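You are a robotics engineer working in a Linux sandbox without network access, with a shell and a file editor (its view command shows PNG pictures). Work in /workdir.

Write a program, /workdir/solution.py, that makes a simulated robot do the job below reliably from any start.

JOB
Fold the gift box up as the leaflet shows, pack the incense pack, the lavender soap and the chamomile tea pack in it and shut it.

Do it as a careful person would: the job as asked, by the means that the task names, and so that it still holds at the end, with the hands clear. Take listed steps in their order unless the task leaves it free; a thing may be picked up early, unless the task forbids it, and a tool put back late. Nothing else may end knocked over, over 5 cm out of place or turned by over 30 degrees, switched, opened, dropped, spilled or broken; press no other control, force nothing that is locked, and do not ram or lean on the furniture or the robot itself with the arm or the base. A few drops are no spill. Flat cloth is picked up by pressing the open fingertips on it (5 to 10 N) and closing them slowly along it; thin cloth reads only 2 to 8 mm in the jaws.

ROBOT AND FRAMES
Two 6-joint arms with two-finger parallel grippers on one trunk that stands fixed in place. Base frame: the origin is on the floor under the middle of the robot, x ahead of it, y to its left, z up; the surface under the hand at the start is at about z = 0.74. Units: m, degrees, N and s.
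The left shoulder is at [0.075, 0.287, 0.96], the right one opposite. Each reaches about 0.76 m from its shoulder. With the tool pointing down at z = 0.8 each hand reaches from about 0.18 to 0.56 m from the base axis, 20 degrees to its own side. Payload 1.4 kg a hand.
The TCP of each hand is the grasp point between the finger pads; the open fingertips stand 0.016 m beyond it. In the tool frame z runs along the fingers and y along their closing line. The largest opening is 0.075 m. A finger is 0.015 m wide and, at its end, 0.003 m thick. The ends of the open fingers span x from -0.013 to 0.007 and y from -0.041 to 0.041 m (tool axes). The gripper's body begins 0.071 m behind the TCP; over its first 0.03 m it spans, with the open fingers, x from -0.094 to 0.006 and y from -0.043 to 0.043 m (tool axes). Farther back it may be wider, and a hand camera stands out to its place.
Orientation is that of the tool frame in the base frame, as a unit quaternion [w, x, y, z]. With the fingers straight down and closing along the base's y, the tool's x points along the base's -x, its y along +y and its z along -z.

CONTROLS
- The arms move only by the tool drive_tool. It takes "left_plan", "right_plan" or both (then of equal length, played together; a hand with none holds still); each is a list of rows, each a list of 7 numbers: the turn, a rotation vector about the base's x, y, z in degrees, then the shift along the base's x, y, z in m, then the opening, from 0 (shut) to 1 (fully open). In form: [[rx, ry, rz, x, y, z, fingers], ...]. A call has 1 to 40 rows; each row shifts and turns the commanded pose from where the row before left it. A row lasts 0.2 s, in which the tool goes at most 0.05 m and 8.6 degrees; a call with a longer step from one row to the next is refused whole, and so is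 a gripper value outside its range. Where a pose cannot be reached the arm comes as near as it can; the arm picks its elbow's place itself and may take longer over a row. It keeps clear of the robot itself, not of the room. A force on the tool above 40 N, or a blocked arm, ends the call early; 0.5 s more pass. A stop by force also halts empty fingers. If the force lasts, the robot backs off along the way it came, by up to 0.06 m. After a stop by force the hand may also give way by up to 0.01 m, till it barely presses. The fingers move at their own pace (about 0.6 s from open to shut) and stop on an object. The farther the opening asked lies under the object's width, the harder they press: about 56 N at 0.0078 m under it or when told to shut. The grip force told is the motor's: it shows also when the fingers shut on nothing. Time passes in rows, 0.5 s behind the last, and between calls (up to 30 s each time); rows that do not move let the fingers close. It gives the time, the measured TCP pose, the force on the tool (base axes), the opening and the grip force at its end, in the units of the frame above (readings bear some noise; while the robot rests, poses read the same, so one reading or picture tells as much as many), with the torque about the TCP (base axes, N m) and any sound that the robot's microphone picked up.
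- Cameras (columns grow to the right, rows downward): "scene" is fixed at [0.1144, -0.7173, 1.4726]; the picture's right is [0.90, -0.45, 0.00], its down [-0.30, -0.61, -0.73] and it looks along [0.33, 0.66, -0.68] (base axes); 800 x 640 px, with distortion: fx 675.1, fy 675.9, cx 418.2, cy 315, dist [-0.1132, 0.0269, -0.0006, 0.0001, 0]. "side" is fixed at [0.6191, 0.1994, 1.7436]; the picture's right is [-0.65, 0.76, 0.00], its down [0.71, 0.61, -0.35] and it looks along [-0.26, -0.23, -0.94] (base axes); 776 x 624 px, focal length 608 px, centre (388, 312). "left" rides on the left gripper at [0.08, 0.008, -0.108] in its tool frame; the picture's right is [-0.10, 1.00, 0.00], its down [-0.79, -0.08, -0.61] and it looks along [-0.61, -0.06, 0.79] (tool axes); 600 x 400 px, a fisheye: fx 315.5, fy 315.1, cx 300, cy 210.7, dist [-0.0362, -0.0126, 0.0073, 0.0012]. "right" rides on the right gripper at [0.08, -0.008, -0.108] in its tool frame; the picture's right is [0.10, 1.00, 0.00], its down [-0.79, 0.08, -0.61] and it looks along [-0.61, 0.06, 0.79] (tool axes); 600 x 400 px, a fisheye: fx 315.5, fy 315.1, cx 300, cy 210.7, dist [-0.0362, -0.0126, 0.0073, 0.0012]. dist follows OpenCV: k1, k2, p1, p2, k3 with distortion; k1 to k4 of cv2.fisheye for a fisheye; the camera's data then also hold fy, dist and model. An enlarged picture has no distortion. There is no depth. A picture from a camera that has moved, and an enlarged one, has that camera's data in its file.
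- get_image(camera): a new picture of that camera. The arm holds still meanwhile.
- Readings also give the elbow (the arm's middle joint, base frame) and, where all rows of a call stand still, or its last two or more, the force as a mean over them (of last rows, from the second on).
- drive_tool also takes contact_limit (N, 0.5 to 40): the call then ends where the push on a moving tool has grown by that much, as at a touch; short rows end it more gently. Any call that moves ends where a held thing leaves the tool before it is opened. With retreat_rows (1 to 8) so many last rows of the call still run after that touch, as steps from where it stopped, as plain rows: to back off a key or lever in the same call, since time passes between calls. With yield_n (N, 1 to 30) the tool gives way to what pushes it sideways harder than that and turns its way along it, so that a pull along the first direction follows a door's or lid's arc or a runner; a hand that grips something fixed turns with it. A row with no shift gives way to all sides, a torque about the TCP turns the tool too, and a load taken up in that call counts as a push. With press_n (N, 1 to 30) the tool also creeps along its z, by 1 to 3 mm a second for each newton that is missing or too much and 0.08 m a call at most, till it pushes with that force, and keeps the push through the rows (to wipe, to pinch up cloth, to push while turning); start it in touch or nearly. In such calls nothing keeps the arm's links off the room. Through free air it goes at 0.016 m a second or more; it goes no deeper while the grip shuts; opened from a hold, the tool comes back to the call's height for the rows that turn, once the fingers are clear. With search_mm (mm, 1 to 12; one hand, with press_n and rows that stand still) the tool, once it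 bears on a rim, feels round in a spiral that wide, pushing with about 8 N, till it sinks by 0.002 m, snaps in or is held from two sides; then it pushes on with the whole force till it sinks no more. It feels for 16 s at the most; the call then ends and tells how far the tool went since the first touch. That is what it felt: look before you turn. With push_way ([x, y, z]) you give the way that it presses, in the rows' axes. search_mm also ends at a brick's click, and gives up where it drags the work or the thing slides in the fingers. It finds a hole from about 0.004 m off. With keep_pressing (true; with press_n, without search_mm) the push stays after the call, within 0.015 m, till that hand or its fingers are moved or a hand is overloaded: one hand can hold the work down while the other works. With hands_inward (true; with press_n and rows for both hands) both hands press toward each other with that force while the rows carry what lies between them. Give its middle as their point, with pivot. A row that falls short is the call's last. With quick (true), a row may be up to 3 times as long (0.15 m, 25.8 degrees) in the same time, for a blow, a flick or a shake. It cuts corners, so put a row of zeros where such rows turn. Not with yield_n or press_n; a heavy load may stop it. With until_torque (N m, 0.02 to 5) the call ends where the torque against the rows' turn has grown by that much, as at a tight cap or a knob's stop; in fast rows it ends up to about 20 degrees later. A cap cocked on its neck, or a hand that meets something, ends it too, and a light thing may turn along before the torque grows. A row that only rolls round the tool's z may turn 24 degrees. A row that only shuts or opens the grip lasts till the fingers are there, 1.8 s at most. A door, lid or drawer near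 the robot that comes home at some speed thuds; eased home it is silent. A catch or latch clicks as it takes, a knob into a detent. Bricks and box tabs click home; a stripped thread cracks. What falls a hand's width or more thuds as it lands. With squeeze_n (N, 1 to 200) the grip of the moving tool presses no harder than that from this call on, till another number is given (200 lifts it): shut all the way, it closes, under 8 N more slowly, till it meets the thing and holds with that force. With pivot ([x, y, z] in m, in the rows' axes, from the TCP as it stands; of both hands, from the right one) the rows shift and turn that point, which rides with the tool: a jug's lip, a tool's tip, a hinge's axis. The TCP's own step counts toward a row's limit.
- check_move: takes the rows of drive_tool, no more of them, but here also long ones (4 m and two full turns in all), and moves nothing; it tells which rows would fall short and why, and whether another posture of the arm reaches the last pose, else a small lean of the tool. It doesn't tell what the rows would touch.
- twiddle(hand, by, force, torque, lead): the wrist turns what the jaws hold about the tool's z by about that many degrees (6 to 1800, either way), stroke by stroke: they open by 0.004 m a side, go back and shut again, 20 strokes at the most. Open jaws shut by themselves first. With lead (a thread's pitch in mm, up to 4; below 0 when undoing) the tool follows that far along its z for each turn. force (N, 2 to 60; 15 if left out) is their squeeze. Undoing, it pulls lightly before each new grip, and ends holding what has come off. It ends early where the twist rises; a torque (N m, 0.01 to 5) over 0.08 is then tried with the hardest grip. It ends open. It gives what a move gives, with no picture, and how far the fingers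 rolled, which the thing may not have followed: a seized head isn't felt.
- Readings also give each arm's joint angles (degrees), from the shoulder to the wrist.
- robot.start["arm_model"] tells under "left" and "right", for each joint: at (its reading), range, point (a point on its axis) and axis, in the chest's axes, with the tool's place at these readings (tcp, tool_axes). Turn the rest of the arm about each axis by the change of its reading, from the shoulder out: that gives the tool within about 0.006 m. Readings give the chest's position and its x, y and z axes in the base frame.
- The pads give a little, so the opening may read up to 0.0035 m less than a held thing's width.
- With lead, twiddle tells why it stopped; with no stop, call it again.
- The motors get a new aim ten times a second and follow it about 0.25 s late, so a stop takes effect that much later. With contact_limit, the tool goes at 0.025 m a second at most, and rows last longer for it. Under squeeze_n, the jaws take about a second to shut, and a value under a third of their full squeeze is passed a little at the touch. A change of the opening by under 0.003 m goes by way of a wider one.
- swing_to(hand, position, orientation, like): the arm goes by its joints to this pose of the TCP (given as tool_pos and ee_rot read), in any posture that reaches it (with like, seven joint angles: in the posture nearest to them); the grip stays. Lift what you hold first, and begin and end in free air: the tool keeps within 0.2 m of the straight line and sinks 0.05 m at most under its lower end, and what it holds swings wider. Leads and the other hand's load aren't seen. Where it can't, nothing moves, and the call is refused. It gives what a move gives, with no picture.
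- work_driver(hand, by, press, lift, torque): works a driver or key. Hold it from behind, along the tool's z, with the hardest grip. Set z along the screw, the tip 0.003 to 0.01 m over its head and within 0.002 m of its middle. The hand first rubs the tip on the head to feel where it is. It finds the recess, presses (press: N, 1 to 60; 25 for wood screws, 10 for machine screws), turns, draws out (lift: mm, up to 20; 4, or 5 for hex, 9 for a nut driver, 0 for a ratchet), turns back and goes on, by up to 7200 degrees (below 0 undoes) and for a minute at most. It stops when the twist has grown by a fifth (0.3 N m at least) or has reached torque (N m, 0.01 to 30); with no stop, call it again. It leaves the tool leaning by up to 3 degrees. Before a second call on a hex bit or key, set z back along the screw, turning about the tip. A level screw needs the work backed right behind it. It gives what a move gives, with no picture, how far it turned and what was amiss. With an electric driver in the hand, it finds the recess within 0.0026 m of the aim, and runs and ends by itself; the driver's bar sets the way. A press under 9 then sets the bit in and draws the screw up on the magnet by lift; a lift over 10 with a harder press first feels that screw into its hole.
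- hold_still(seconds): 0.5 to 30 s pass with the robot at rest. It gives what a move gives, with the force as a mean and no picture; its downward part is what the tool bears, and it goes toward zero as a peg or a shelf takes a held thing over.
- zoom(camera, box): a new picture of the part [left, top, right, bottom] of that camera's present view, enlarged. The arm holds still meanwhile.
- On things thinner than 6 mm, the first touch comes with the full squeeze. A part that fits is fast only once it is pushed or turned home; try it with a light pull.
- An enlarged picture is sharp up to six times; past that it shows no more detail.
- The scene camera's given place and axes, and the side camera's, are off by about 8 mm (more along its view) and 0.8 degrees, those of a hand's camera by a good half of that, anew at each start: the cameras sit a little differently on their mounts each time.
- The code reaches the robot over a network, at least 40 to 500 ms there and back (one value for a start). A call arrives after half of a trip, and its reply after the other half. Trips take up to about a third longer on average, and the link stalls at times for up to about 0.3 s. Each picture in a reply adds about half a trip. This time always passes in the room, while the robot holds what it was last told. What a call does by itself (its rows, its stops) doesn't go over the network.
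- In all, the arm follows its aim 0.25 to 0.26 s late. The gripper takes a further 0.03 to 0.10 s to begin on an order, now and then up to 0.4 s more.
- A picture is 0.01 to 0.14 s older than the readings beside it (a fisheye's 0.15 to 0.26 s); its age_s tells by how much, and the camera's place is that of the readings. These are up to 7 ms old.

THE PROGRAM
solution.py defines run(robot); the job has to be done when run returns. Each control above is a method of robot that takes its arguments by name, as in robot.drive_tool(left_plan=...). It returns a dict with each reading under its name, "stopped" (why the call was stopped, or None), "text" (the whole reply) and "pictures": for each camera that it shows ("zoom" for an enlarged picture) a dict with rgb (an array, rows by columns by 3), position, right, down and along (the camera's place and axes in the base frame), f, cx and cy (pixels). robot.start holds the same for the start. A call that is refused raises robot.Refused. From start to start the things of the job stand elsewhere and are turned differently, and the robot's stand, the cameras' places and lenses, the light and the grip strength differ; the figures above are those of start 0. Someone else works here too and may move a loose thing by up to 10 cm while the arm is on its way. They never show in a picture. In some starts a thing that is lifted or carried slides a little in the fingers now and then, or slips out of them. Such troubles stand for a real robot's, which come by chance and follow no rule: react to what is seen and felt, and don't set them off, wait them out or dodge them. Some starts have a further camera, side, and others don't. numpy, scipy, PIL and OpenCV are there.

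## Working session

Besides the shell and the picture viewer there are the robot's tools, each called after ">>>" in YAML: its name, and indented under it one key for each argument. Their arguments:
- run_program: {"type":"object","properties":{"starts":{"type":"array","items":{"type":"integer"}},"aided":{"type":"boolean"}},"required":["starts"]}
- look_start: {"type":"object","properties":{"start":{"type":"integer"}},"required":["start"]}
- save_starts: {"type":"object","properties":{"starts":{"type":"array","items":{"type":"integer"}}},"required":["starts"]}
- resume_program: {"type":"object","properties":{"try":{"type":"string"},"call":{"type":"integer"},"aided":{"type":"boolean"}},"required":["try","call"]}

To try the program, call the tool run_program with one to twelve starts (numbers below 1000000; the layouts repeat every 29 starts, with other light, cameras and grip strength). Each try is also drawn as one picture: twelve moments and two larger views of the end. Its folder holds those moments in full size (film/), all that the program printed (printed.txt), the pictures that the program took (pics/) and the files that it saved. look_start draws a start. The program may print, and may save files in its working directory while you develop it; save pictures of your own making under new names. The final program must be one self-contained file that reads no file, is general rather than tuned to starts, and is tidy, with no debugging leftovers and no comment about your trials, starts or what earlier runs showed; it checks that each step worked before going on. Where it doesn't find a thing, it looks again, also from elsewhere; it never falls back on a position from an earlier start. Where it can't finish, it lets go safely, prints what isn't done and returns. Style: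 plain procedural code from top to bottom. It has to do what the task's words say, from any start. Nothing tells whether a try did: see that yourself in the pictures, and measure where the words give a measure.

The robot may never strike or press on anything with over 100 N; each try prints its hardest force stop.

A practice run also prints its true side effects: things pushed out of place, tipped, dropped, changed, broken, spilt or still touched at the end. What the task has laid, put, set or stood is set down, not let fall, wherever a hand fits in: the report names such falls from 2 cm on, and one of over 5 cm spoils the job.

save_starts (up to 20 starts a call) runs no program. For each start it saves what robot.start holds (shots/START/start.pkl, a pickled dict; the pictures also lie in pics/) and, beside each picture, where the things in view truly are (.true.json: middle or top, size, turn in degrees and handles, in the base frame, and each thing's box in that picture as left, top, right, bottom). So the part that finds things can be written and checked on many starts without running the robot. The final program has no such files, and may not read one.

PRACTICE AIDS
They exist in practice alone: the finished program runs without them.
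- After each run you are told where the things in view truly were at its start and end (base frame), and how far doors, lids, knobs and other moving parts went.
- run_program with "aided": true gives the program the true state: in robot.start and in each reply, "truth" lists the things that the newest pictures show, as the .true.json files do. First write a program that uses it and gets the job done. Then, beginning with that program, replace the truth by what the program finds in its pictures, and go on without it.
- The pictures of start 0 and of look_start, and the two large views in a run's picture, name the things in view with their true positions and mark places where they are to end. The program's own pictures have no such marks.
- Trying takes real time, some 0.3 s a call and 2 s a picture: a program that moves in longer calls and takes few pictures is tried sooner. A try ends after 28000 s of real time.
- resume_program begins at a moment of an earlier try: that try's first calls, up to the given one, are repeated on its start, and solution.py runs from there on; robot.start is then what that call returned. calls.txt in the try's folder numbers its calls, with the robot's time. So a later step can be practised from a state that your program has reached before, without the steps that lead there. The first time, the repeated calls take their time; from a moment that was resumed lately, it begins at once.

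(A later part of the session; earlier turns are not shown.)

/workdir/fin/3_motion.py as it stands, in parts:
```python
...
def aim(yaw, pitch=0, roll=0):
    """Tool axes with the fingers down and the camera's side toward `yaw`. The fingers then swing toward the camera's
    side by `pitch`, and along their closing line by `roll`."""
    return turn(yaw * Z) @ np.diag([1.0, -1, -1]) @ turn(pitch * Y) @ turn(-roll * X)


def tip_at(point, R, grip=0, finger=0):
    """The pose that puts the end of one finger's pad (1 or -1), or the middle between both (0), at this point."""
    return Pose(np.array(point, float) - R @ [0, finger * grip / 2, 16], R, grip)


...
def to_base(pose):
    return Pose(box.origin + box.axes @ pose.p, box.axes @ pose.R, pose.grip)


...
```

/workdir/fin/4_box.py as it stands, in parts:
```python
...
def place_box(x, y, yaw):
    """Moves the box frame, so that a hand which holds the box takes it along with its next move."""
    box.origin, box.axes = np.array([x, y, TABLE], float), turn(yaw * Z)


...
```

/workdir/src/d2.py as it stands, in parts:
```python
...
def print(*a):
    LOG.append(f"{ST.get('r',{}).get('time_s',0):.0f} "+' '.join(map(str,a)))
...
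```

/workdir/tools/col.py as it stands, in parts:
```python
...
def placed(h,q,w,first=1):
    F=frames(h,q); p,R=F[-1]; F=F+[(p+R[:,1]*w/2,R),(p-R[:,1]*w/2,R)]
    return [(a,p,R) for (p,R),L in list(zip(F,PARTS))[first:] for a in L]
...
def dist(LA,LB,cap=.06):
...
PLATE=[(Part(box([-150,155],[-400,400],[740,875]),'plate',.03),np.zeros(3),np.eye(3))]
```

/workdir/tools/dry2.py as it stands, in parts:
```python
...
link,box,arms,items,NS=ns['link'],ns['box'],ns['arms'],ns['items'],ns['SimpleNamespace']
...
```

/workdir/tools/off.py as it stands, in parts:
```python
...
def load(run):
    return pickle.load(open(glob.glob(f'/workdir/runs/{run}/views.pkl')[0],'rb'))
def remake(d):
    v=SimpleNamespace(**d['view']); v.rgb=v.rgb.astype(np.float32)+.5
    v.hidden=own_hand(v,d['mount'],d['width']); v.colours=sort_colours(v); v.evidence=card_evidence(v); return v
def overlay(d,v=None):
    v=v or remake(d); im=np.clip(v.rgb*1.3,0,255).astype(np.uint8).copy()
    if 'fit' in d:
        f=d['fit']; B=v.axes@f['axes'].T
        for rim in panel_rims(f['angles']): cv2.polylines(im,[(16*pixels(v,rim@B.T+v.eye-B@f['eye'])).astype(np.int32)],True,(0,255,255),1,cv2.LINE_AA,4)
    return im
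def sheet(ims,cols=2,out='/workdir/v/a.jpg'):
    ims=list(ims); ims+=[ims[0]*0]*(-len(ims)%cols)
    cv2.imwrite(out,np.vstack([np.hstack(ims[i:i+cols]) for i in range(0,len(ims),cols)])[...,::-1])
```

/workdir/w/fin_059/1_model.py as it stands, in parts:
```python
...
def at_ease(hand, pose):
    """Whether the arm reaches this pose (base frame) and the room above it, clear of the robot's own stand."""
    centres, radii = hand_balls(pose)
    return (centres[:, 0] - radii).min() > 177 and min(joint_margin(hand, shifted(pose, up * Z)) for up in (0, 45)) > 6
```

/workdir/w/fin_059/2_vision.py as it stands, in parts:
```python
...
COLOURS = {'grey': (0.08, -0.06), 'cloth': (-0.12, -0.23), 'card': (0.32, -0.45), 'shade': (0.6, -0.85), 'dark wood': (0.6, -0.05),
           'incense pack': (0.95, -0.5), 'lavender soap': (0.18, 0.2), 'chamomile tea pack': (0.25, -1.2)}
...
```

View /workdir/v/a.jpg

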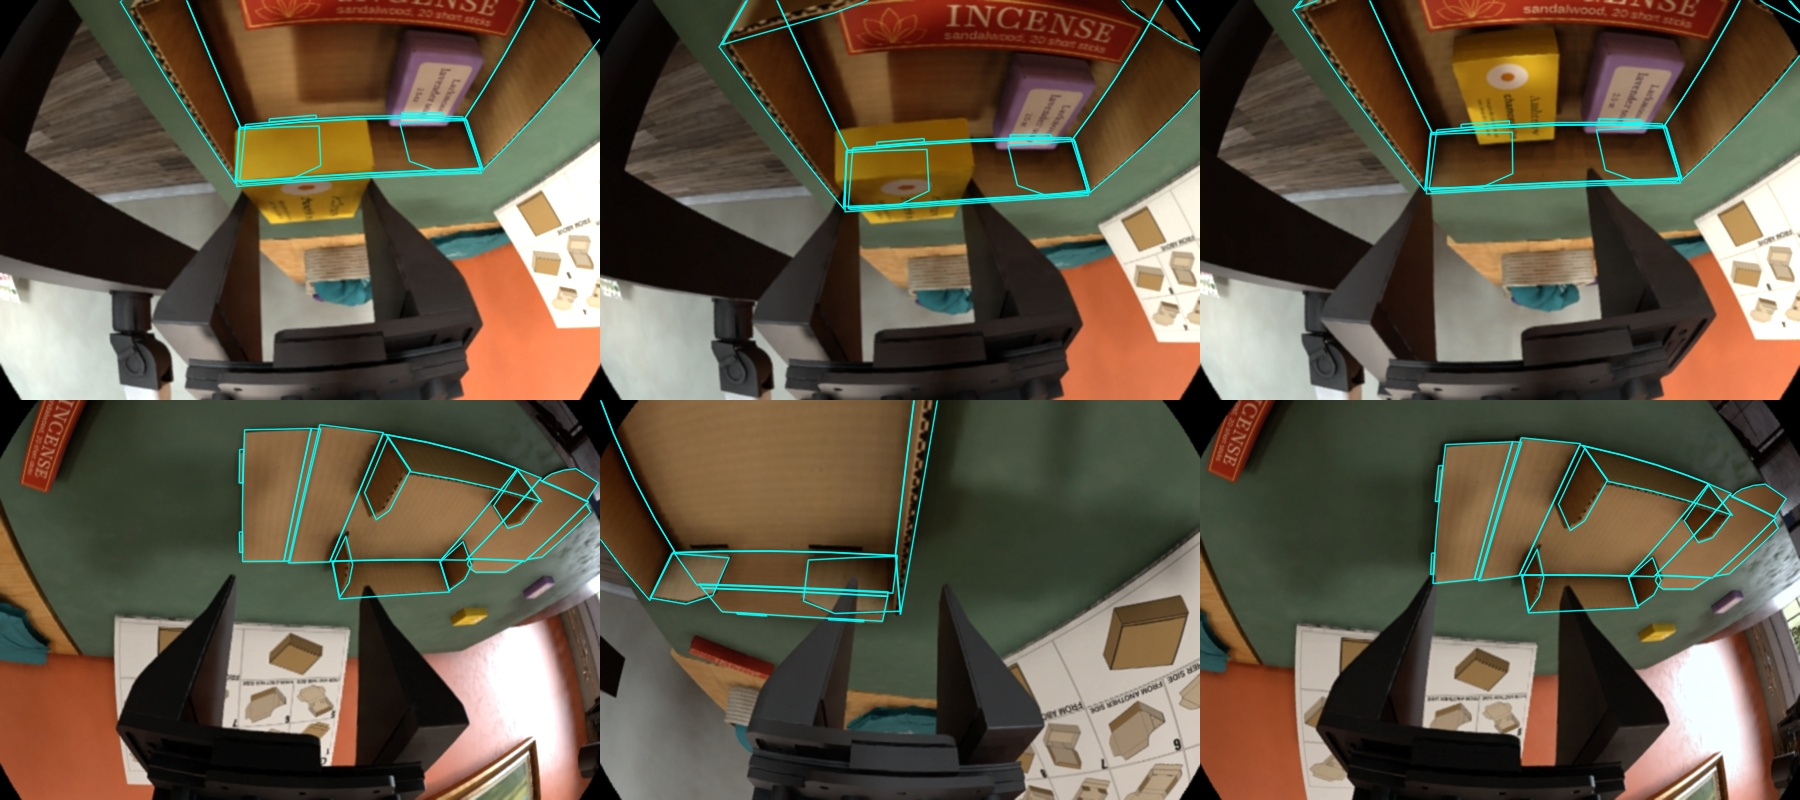

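```bash
cd /workdir && cat tools/col.py | head -60; cat tools/ofs.sh; cat > w/t21.py <<'E'
import sys; sys.path.insert(0,'/workdir/tools')
import col
from col import np,Rot,aik,placed,dist,PLATE
ns={}; exec(''.join(l for f in sorted(__import__('glob').glob('/workdir/fin/[1-6]*.py')) for l in open(f) if not l.rstrip().endswith('#D')),ns); globals().update({k:v for k,v in ns.items() if k[0]!='_'})
for b in ((277,30,-8),(372,-30,0),(340,-32,-7),(280,-60,10),(300,-100,20)):
  place_box(*b)
  for x,pitch in ((50,4),(50,-3),(50,-10),(0,-10),(0,-18),(0,-25)):
   for up in (0,55):
    p=to_base(tip_at([x,-78.3,18+up],aim(180,pitch)))
    q,m=aik('right',p.p/1000,p.R); A=placed('right',q,.03,2)
    cam=[a for a in A if a[0].name.startswith(('cam','stick'))]; fa=[a for a in A if a[0].name.startswith('fore')]
    print(b,x,pitch,up,np.round(q),round(m),'ease',at_ease('right',p),'plate',round(dist(A,PLATE)[0]*1000),'self',dist(cam,fa) if cam and fa else [a[0].name for a in A])
E
python3 w/t21.py | head -3
```

```text
import numpy as np,sys
sys.path.insert(0,'/workdir/tools')
from geo import *
class Part:
    def __init__(s,P,name,step=.012):
        H=ConvexHull(P); eq=np.unique(H.equations.round(5),axis=0); s.eq=eq; s.name=name; s.V=P[H.vertices]
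        E=set()
        for i,t in enumerate(H.simplices):
            for k in range(3):
                if np.abs(H.equations[i]-H.equations[H.neighbors[i,k]]).max()>1e-4: E.add(tuple(sorted((t[(k+1)%3],t[(k+2)%3]))))
        pts=[s.V]
        for a,b in E:
            n=int(np.linalg.norm(P[a]-P[b])/step)
            if n: pts.append(P[a]+np.arange(1,n+1)[:,None]/(n+1)*(P[b]-P[a]))
        s.P=np.vstack(pts); s.c=s.V.mean(0); s.r=np.linalg.norm(s.V-s.c,axis=1).max()
LN=['','up','fore','wr','roll','hand','f+','f-']
PARTS=[[Part(P,f'{LN[i]}{j}') for j,P in enumerate(L)] for i,L in enumerate(LINK+[finger(1,0),finger(-1,0)])]
def placed(h,q,w,first=1):
    F=frames(h,q); p,R=F[-1]; F=F+[(p+R[:,1]*w/2,R),(p-R[:,1]*w/2,R)]
    return [(a,p,R) for (p,R),L in list(zip(F,PARTS))[first:] for a in L]
def pd(A,B):
    def one(A,B):
        a,p,R=A;b,q,S=B
        P=(a.P@R.T+p-q)@S
        return (P@b.eq[:,:3].T+b.eq[:,3]).max(1).min()
    return min(one(A,B),one(B,A))
def dist(LA,LB,cap=.06):
    best=(cap,'','')
    ca=np.array([p+R@a.c for a,p,R in LA]);cb=np.array([p+R@a.c for a,p,R in LB])
    lb=np.linalg.norm(ca[:,None]-cb[None],axis=2)-np.array([a.r for a,_,_ in LA])[:,None]-np.array([a.r for a,_,_ in LB])[None]
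    for k in np.argsort(lb.ravel()):
        a,b=divmod(k,len(LB))
        if lb[a,b]>best[0]: break
        d=pd(LA[a],LB[b])
        if d<best[0]: best=(d,LA[a][0].name,LB[b][0].name)
    return best
PLATE=[(Part(box([-150,155],[-400,400],[740,875]),'plate',.03),np.zeros(3),np.eye(3))]
#!/bin/bash
# tools/ofs.sh ONLY UNTIL offsets...
cd /workdir; export ONLY="$1" UNTIL="$2"; shift 2
for o in "$@"; do echo "($o)"; done | xargs -P2 -I{} sh -c 'echo "{}" $(OFS="{}" python3 tools/dry2.py 0 2>&1 | grep -v "^start\|calls\|The gift" | cut -c24-)'
(277, 30, -8) 50 4 0 [37. 41. 99. 43. 87. 45.] 45 ease True plate 60 self ['fore0', 'fore1', 'fore2', 'fore3', 'wr0', 'wr1', 'wr2', 'roll0', 'hand0', 'hand1', 'hand2', 'hand3', 'f+0', 'f+1', 'f+2', 'f+3', 'f-0', 'f-1', 'f-2', 'f-3']
(277, 30, -8) 50 4 55 [37. 34. 96. 53. 87. 45.] 35 ease True plate 60 self ['fore0', 'fore1', 'fore2', 'fore3', 'wr0', 'wr1', 'wr2', 'roll0', 'hand0', 'hand1', 'hand2', 'hand3', 'f+0', 'f+1', 'f+2', 'f+3', 'f-0', 'f-1', 'f-2', 'f-3']
(277, 30, -8) 50 -3 0 [ 40.  36. 106.  36.  92.  48.] 52 ease True plate 50 self ['fore0', 'fore1', 'fore2', 'fore3', 'wr0', 'wr1', 'wr2', 'roll0', 'hand0', 'hand1', 'hand2', 'hand3', 'f+0', 'f+1', 'f+2', 'f+3', 'f-0', 'f-1', 'f-2', 'f-3']
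```

```bash
cd /workdir && sed -i "s/startswith(('cam','stick'))/startswith('hand')/; s/'self',dist(cam,fa) if cam and fa else \[a\[0\].name for a in A\]/'self',dist(cam,fa)/" w/t21.py && python3 w/t21.py | cut -c1-130 | sed -n '1,36p'; grep -h "leant" runs/0[56]*/log.txt | wc -l; grep -B1 "leant" runs/0[56]*/log.txt | cut -c1-140 | head -40
```

```text
(277, 30, -8) 50 4 0 [37. 41. 99. 43. 87. 45.] 45 ease True plate 60 self (0.06, '', '')
(277, 30, -8) 50 4 55 [37. 34. 96. 53. 87. 45.] 35 ease True plate 60 self (0.06, '', '')
(277, 30, -8) 50 -3 0 [ 40.  36. 106.  36.  92.  48.] 52 ease True plate 50 self (0.06, '', '')
(277, 30, -8) 50 -3 55 [ 40.  30. 102.  46.  92.  48.] 42 ease True plate 53 self (0.06, '', '')
(277, 30, -8) 50 -10 0 [ 42.  32. 112.  29.  98.  50.] 59 ease True plate 38 self (0.06, '', '')
(277, 30, -8) 50 -10 55 [ 42.  26. 108.  40.  98.  50.] 48 ease True plate 43 self (0.06, '', '')
(277, 30, -8) 0 -10 0 [ 49.  28. 120.  27.  98.  57.] 55 ease False plate -8 self (0.06, '', '')
(277, 30, -8) 0 -10 55 [ 49.  20. 116.  39.  98.  57.] 49 ease False plate 40 self (0.06, '', '')
(277, 30, -8) 0 -18 0 [ 53.  25. 125.  21. 106.  60.] 50 ease False plate -21 self (0.06, '', '')
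(277, 30, -8) 0 -18 55 [ 53.  17. 120.  34. 106.  60.] 54 ease False plate 24 self (0.06, '', '')
(277, 30, -8) 0 -25 0 [ 57.  24. 128.  17. 112.  62.] 47 ease False plate -33 self (0.06, '', '')
(277, 30, -8) 0 -25 55 [ 57.  15. 124.  30. 112.  62.] 51 ease False plate 8 self (np.float64(0.05973706873274304), 'hand0', 'fore
(372, -30, 0) 50 4 0 [25. 54. 73. 56. 88. 25.] 32 ease True plate 60 self (0.06, '', '')
(372, -30, 0) 50 4 55 [25. 50. 69. 65. 88. 25.] 23 ease True plate 60 self (0.06, '', '')
(372, -30, 0) 50 -3 0 [26. 48. 85. 45. 91. 26.] 43 ease True plate 60 self (0.06, '', '')
(372, -30, 0) 50 -3 55 [26. 43. 80. 54. 91. 26.] 34 ease True plate 60 self (0.06, '', '')
(372, -30, 0) 50 -10 0 [27. 42. 95. 34. 95. 27.] 54 ease True plate 60 self (0.06, '', '')
(372, -30, 0) 50 -10 55 [27. 36. 91. 44. 95. 27.] 44 ease True plate 60 self (0.06, '', '')
(372, -30, 0) 0 -10 0 [ 31.  34. 108.  28.  95.  30.] 60 ease True plate 60 self (0.06, '', '')
(372, -30, 0) 0 -10 55 [ 31.  28. 104.  39.  95.  30.] 49 ease True plate 60 self (0.06, '', '')
(372, -30, 0) 0 -18 0 [ 33.  30. 117.  18. 100.  32.] 58 ease True plate 60 self (0.06, '', '')
(372, -30, 0) 0 -18 55 [ 33.  22. 113.  29. 100.  32.] 59 ease True plate 60 self (0.06, '', '')
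(372, -30, 0) 0 -25 0 [ 35.  26. 125.   8. 104.  32.] 50 ease True plate 51 self (0.06, '', '')
(372, -30, 0) 0 -25 55 [ 35.  18. 121.  20. 104.  32.] 54 ease True plate 60 self (0.06, '', '')
(340, -32, -7) 50 4 0 [25. 45. 91. 47. 88. 32.] 41 ease True plate 60 self (0.06, '', '')
(340, -32, -7) 50 4 55 [25. 39. 87. 57. 88. 32.] 31 ease True plate 60 self (0.06, '', '')
(340, -32, -7) 50 -3 0 [ 27.  40. 100.  38.  92.  34.] 50 ease True plate 60 self (0.06, '', '')
(340, -32, -7) 50 -3 55 [27. 34. 96. 48. 92. 34.] 40 ease True plate 60 self (0.06, '', '')
(340, -32, -7) 50 -10 0 [ 29.  35. 107.  29.  96.  35.] 59 ease True plate 60 self (0.06, '', '')
(340, -32, -7) 50 -10 55 [ 29.  28. 103.  40.  96.  35.] 48 ease True plate 60 self (0.06, '', '')
(340, -32, -7) 0 -10 0 [ 34.  29. 119.  25.  97.  40.] 56 ease True plate 52 self (0.06, '', '')
(340, -32, -7) 0 -10 55 [ 34.  21. 114.  37.  97.  40.] 51 ease True plate 56 self (0.06, '', '')
(340, -32, -7) 0 -18 0 [ 37.  25. 126.  17. 102.  42.] 49 ease True plate 31 self (0.06, '', '')
(340, -32, -7) 0 -18 55 [ 37.  16. 121.  29. 102.  42.] 54 ease True plate 42 self (0.06, '', '')
(340, -32, -7) 0 -25 0 [ 40.  22. 132.   9. 108.  44.] 43 ease False plate 23 self (0.06, '', '')
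(340, -32, -7) 0 -25 55 [ 40.  13. 127.  22. 108.  44.] 48 ease False plate 27 self (0.06, '', '')
7
runs/062_start2/log.txt-196 >> right(row 15: the arm would meet the other arm; short by 0.004 m and 3.0 degrees)
runs/062_start2/log.txt:196 >> the right forearm leant on something, up to 5 N
--
runs/062_start2/log.txt-202 >> right(row 1: the arm would meet the other arm; short by 0.01 m and 5.0 degrees)
runs/062_start2/log.txt:202 >> the right forearm leant on something, up to 5 N
--
runs/063_start2/log.txt-810 jaws r w8.9 tip 50,-78,18 e 0,0,0 F 0,-1,1 | 
runs/063_start2/log.txt:810 >> the right forearm leant on something, up to 5 N
runs/063_start2/log.txt:813 >> the right forearm leant on something, up to 10 N
runs/063_start2/log.txt-814 jaws r w13.3 tip 46,-84,27 e -4,-5,9 F -4,-3,2 | top79
runs/063_start2/log.txt:814 >> the right forearm leant on something, up to 16 N
runs/063_start2/log.txt-816 jaws r w29.9 tip 49,-89,27 e -1,-10,9 F -2,-2,2 | 
runs/063_start2/log.txt:816 >> the right forearm leant on something, up to 5 N
--
runs/063_start6/log.txt-809 STOP stopped in row 1 (right hand): the arm was blocked; the commanded pose is n
runs/063_start6/log.txt:809 >> the right forearm leant on something, up to 16 N
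```

```bash
cd /workdir && cat > w/t22.py <<'E'
exec(open('/workdir/tools/off.py').read())
import os
for f in sorted(glob.glob('/workdir/runs/063_start*/log.txt'))+sorted(glob.glob('/workdir/runs/059_start*/log.txt')):
    for l in open(f):
        m=re.search(r'look#(\d+) (\w) n(\d+) b(\S+)',l)
        if m and (float(m[4])>0.08 or int(m[3])<45): print(f[14:26],l[:100].rstrip())
L=load('063_start9'); d=L[85]; v=remake(d)
pal=[(128,128,128),(0,160,0),(200,140,60),(120,60,0),(90,0,90),(255,0,0),(180,130,255),(255,255,0)]
im=sum(v.colours[k][...,None]*np.array(c) for k,c in zip(COLOURS,pal)).astype(np.uint8)
sheet([overlay(d),im]); print(v.rgb[100,320],v.rgb[160,420],v.rgb[60,250],v.rgb[150,60+100])
E
python3 w/t22.py
```

```text
063_start14/ 203 look#32 l n31 b0.05 d 1,0,-1 t 0,0,0 side+68(63) est 360,-78,17 true 355,-80,19
063_start14/ 807 look#66 l n9 b0.37 d 3,-1,0 t 0,0,1 est 348,-58,11 true 330,-62,23
063_start14/ 910 look#78 l n5 b0.39 d 2,0,0 t 0,0,1 est 352,-55,10 true 333,-57,22
063_start14/ 1014 look#90 l n8 b0.38 d 1,0,0 t 0,0,1 est 349,-56,10 true 332,-58,22
063_start14/ 1113 look#101 l n42 b0.00 d 24,8,-3 t 0,-1,-10 est 376,-38,0 true 356,-50,11
063_start14/ 1117 look#102 l n11 b0.40 d 2,5,0 t 1,0,-1 est 355,-57,10 true 336,-57,22
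063_start2/l 251 look#39 l n37 b0.03 d -8,0,-1 t 1,0,2 side-77(72) est 345,-97,-3 true 357,-101,-4
063_start2/l 687 look#62 l n29 b0.05 d 7,-9,1 t -2,-1,0 back40(17) lid13(13) flap-0(-4) est 372,-115,0 true 370,-
063_start2/l 754 look#67 r n35 b0.02 d 95,-44,-1 t 0,1,10 est 372,-30,1 true 277,30,-8
063_start2/l 901 look#85 l n40 b0.00 d -10,10,0 t 1,0,0 est 370,-32,0 true 368,-27,1
063_start2/l 938 look#91 l n34 b0.02 d 0,28,-2 t 1,1,-2 est 381,-27,-1 true 368,-27,1
063_start2/l 941 look#92 l n31 b0.11 d 4,0,0 t -1,-1,-1 est 381,-54,1 true 368,-27,1
063_start2/l 1032 look#103 l n43 b0.02 d -13,20,0 t 0,0,-1 est 368,-26,2 true 367,-21,3
063_start2/l 1034 look#104 l n29 b0.10 d 5,0,-2 t 0,0,-1 est 382,-45,3 true 367,-21,3
063_start2/l 1128 look#115 l n7 b0.01 d -21,19,0 t 0,1,-9 est 369,-34,2 true 359,-29,4
063_start2/l 1190 look#123 l n11 b0.02 d -34,104,0 t 0,1,-22 est 363,-40,3 true 359,-29,4
063_start3/l 324 look#46 l n43 b0.02 d -8,0,-1 t 0,0,0 side-76(73) est 360,-97,-1 true 379,-98,-1
063_start9/l 735 look#66 l n70 b0.09 d 1,1,-1 t 2,0,0 back36(17) lid13(16) flap-0(-7) est 372,-115,0 true 372,-11
063_start9/l 887 look#85 l n77 b0.28 d -4,4,-1 t 0,-1,-1 est 369,-23,-1 true 372,-23,0
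063_start9/l 896 look#86 l n97 b0.13 d 3,-2,1 t 0,1,1 est 373,-26,0 true 372,-23,0
059_start13/ 536 look#53 r n25 b0.01 d 3,0,-1 t 0,-2,0 side+84(89) side-83(88) est 374,-97,14 true 375,-97,14
059_start2/l 250 look#36 l n39 b0.02 d -9,0,0 t 0,0,0 side-76(72) est 340,-101,-1 true 355,-103,-2
059_start2/l 652 look#60 l n88 b0.09 d -11,-13,0 t 0,1,0 back49(18) lid16(17) wing--0(1) est 400,-125,15 true 396
059_start2/l 715 look#62 l n28 b0.04 d 4,-9,1 t -2,-1,1 back41(18) lid13(13) flap-0(-8) est 372,-115,0 true 371,-
059_start2/l 783 look#67 r n38 b0.01 d 89,-38,0 t 0,0,8 est 375,-33,1 true 284,19,-7
059_start4/l 344 look#39 l n27 b0.02 d 3,3,-1 t 0,0,0 side+68(65) est 377,-97,6 true 368,-103,7
059_start7/l 233 look#33 l n37 b0.02 d 2,1,-1 t 0,0,-1 side+68(63) est 364,-96,13 true 355,-104,14
059_start8/l 256 look#36 l n20 b0.06 d 0,3,0 t -1,-1,-2 side+68(65) est 359,-92,13 true 350,-101,13
[61.5 32.5 13.5] [38.5 20.5  7.5] [89.5 62.5 35.5] [47.5 39.5 30.5]
```

View /workdir/v/a.jpg

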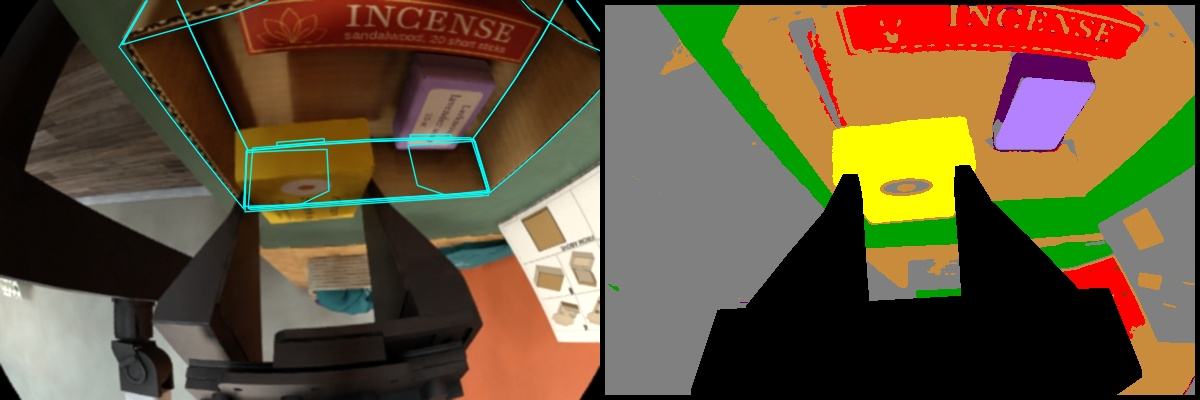

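```bash
cd /workdir; wc -l fin/*; cat build.sh
```

```text
run 043: pusher on sides too soft (30 mm lag at 6 N; reached 124; near side missed) -> use pinch-rotate for big creases. Ear push with holder OK (128->74). Drag converges slowly (slips 40%, lag 15 mm). tools/refit.py 043 "[-3]". tools/opt2.py = search helpers using steps.py.
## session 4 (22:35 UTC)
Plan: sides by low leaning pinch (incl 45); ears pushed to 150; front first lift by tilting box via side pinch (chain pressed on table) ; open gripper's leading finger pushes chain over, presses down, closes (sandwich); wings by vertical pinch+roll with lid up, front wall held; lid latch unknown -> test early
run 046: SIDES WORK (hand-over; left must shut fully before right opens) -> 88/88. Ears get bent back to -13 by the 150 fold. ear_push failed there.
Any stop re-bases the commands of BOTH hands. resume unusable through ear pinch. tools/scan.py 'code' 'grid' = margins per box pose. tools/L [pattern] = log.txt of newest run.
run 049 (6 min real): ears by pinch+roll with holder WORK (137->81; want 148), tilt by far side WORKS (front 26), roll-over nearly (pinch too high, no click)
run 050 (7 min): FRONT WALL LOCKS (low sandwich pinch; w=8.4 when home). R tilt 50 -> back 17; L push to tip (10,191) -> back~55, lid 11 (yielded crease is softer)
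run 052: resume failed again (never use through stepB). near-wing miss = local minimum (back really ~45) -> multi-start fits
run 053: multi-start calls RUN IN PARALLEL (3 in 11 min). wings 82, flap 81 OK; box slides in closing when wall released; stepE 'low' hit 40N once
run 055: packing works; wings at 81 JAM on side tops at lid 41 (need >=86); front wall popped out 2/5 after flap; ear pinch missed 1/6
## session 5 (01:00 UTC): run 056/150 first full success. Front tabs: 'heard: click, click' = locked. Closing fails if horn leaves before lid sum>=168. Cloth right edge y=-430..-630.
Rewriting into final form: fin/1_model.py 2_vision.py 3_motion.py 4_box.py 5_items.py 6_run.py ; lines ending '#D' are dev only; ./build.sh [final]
fin/*.py written (untested) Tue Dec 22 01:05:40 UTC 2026
tools/dry2.py START [skip|retry] = dry run of fin/
tools/V RUN idx.. = overlay of logged views
tools/ed.py: sub(file, old, new, ...) ('a…b' = span)
## session 6 (02:20 UTC..): added crease silhouettes to edge fit (counts x3), ANYWHERE wide look, per-hand bias calibrate(), wide drag spots, stroke_inner_wall, shove, carry_in with put-back, ROOM checks. MOVE="{'inc':(x,y,yaw)}" env for dry2.
run 059 (aided): 4,7,8,13 OK; 2 (box moved by other to 284,19 -> can't follow path), 6 (soap near plate), 10 (ear) failed
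session 7 (04:00): deeper first ear try, by_edge toggle, lookouts 185/-115
065 was an unaided diagnostic that crashed (KeyError) - always use aided for diagnostics
  161 fin/1_model.py
  310 fin/2_vision.py
  301 fin/3_motion.py
  628 fin/4_box.py
  227 fin/5_items.py
   56 fin/6_run.py
   43 fin/dev.py
 1726 total
#!/bin/bash
cd /workdir
if [ "$1" = final ]; then cat fin/[1-6]*.py | grep -v '#D$' > solution.py; else cat fin/[1-6]*.py fin/dev.py $1 > solution.py; fi
python3 -m py_compile solution.py
```

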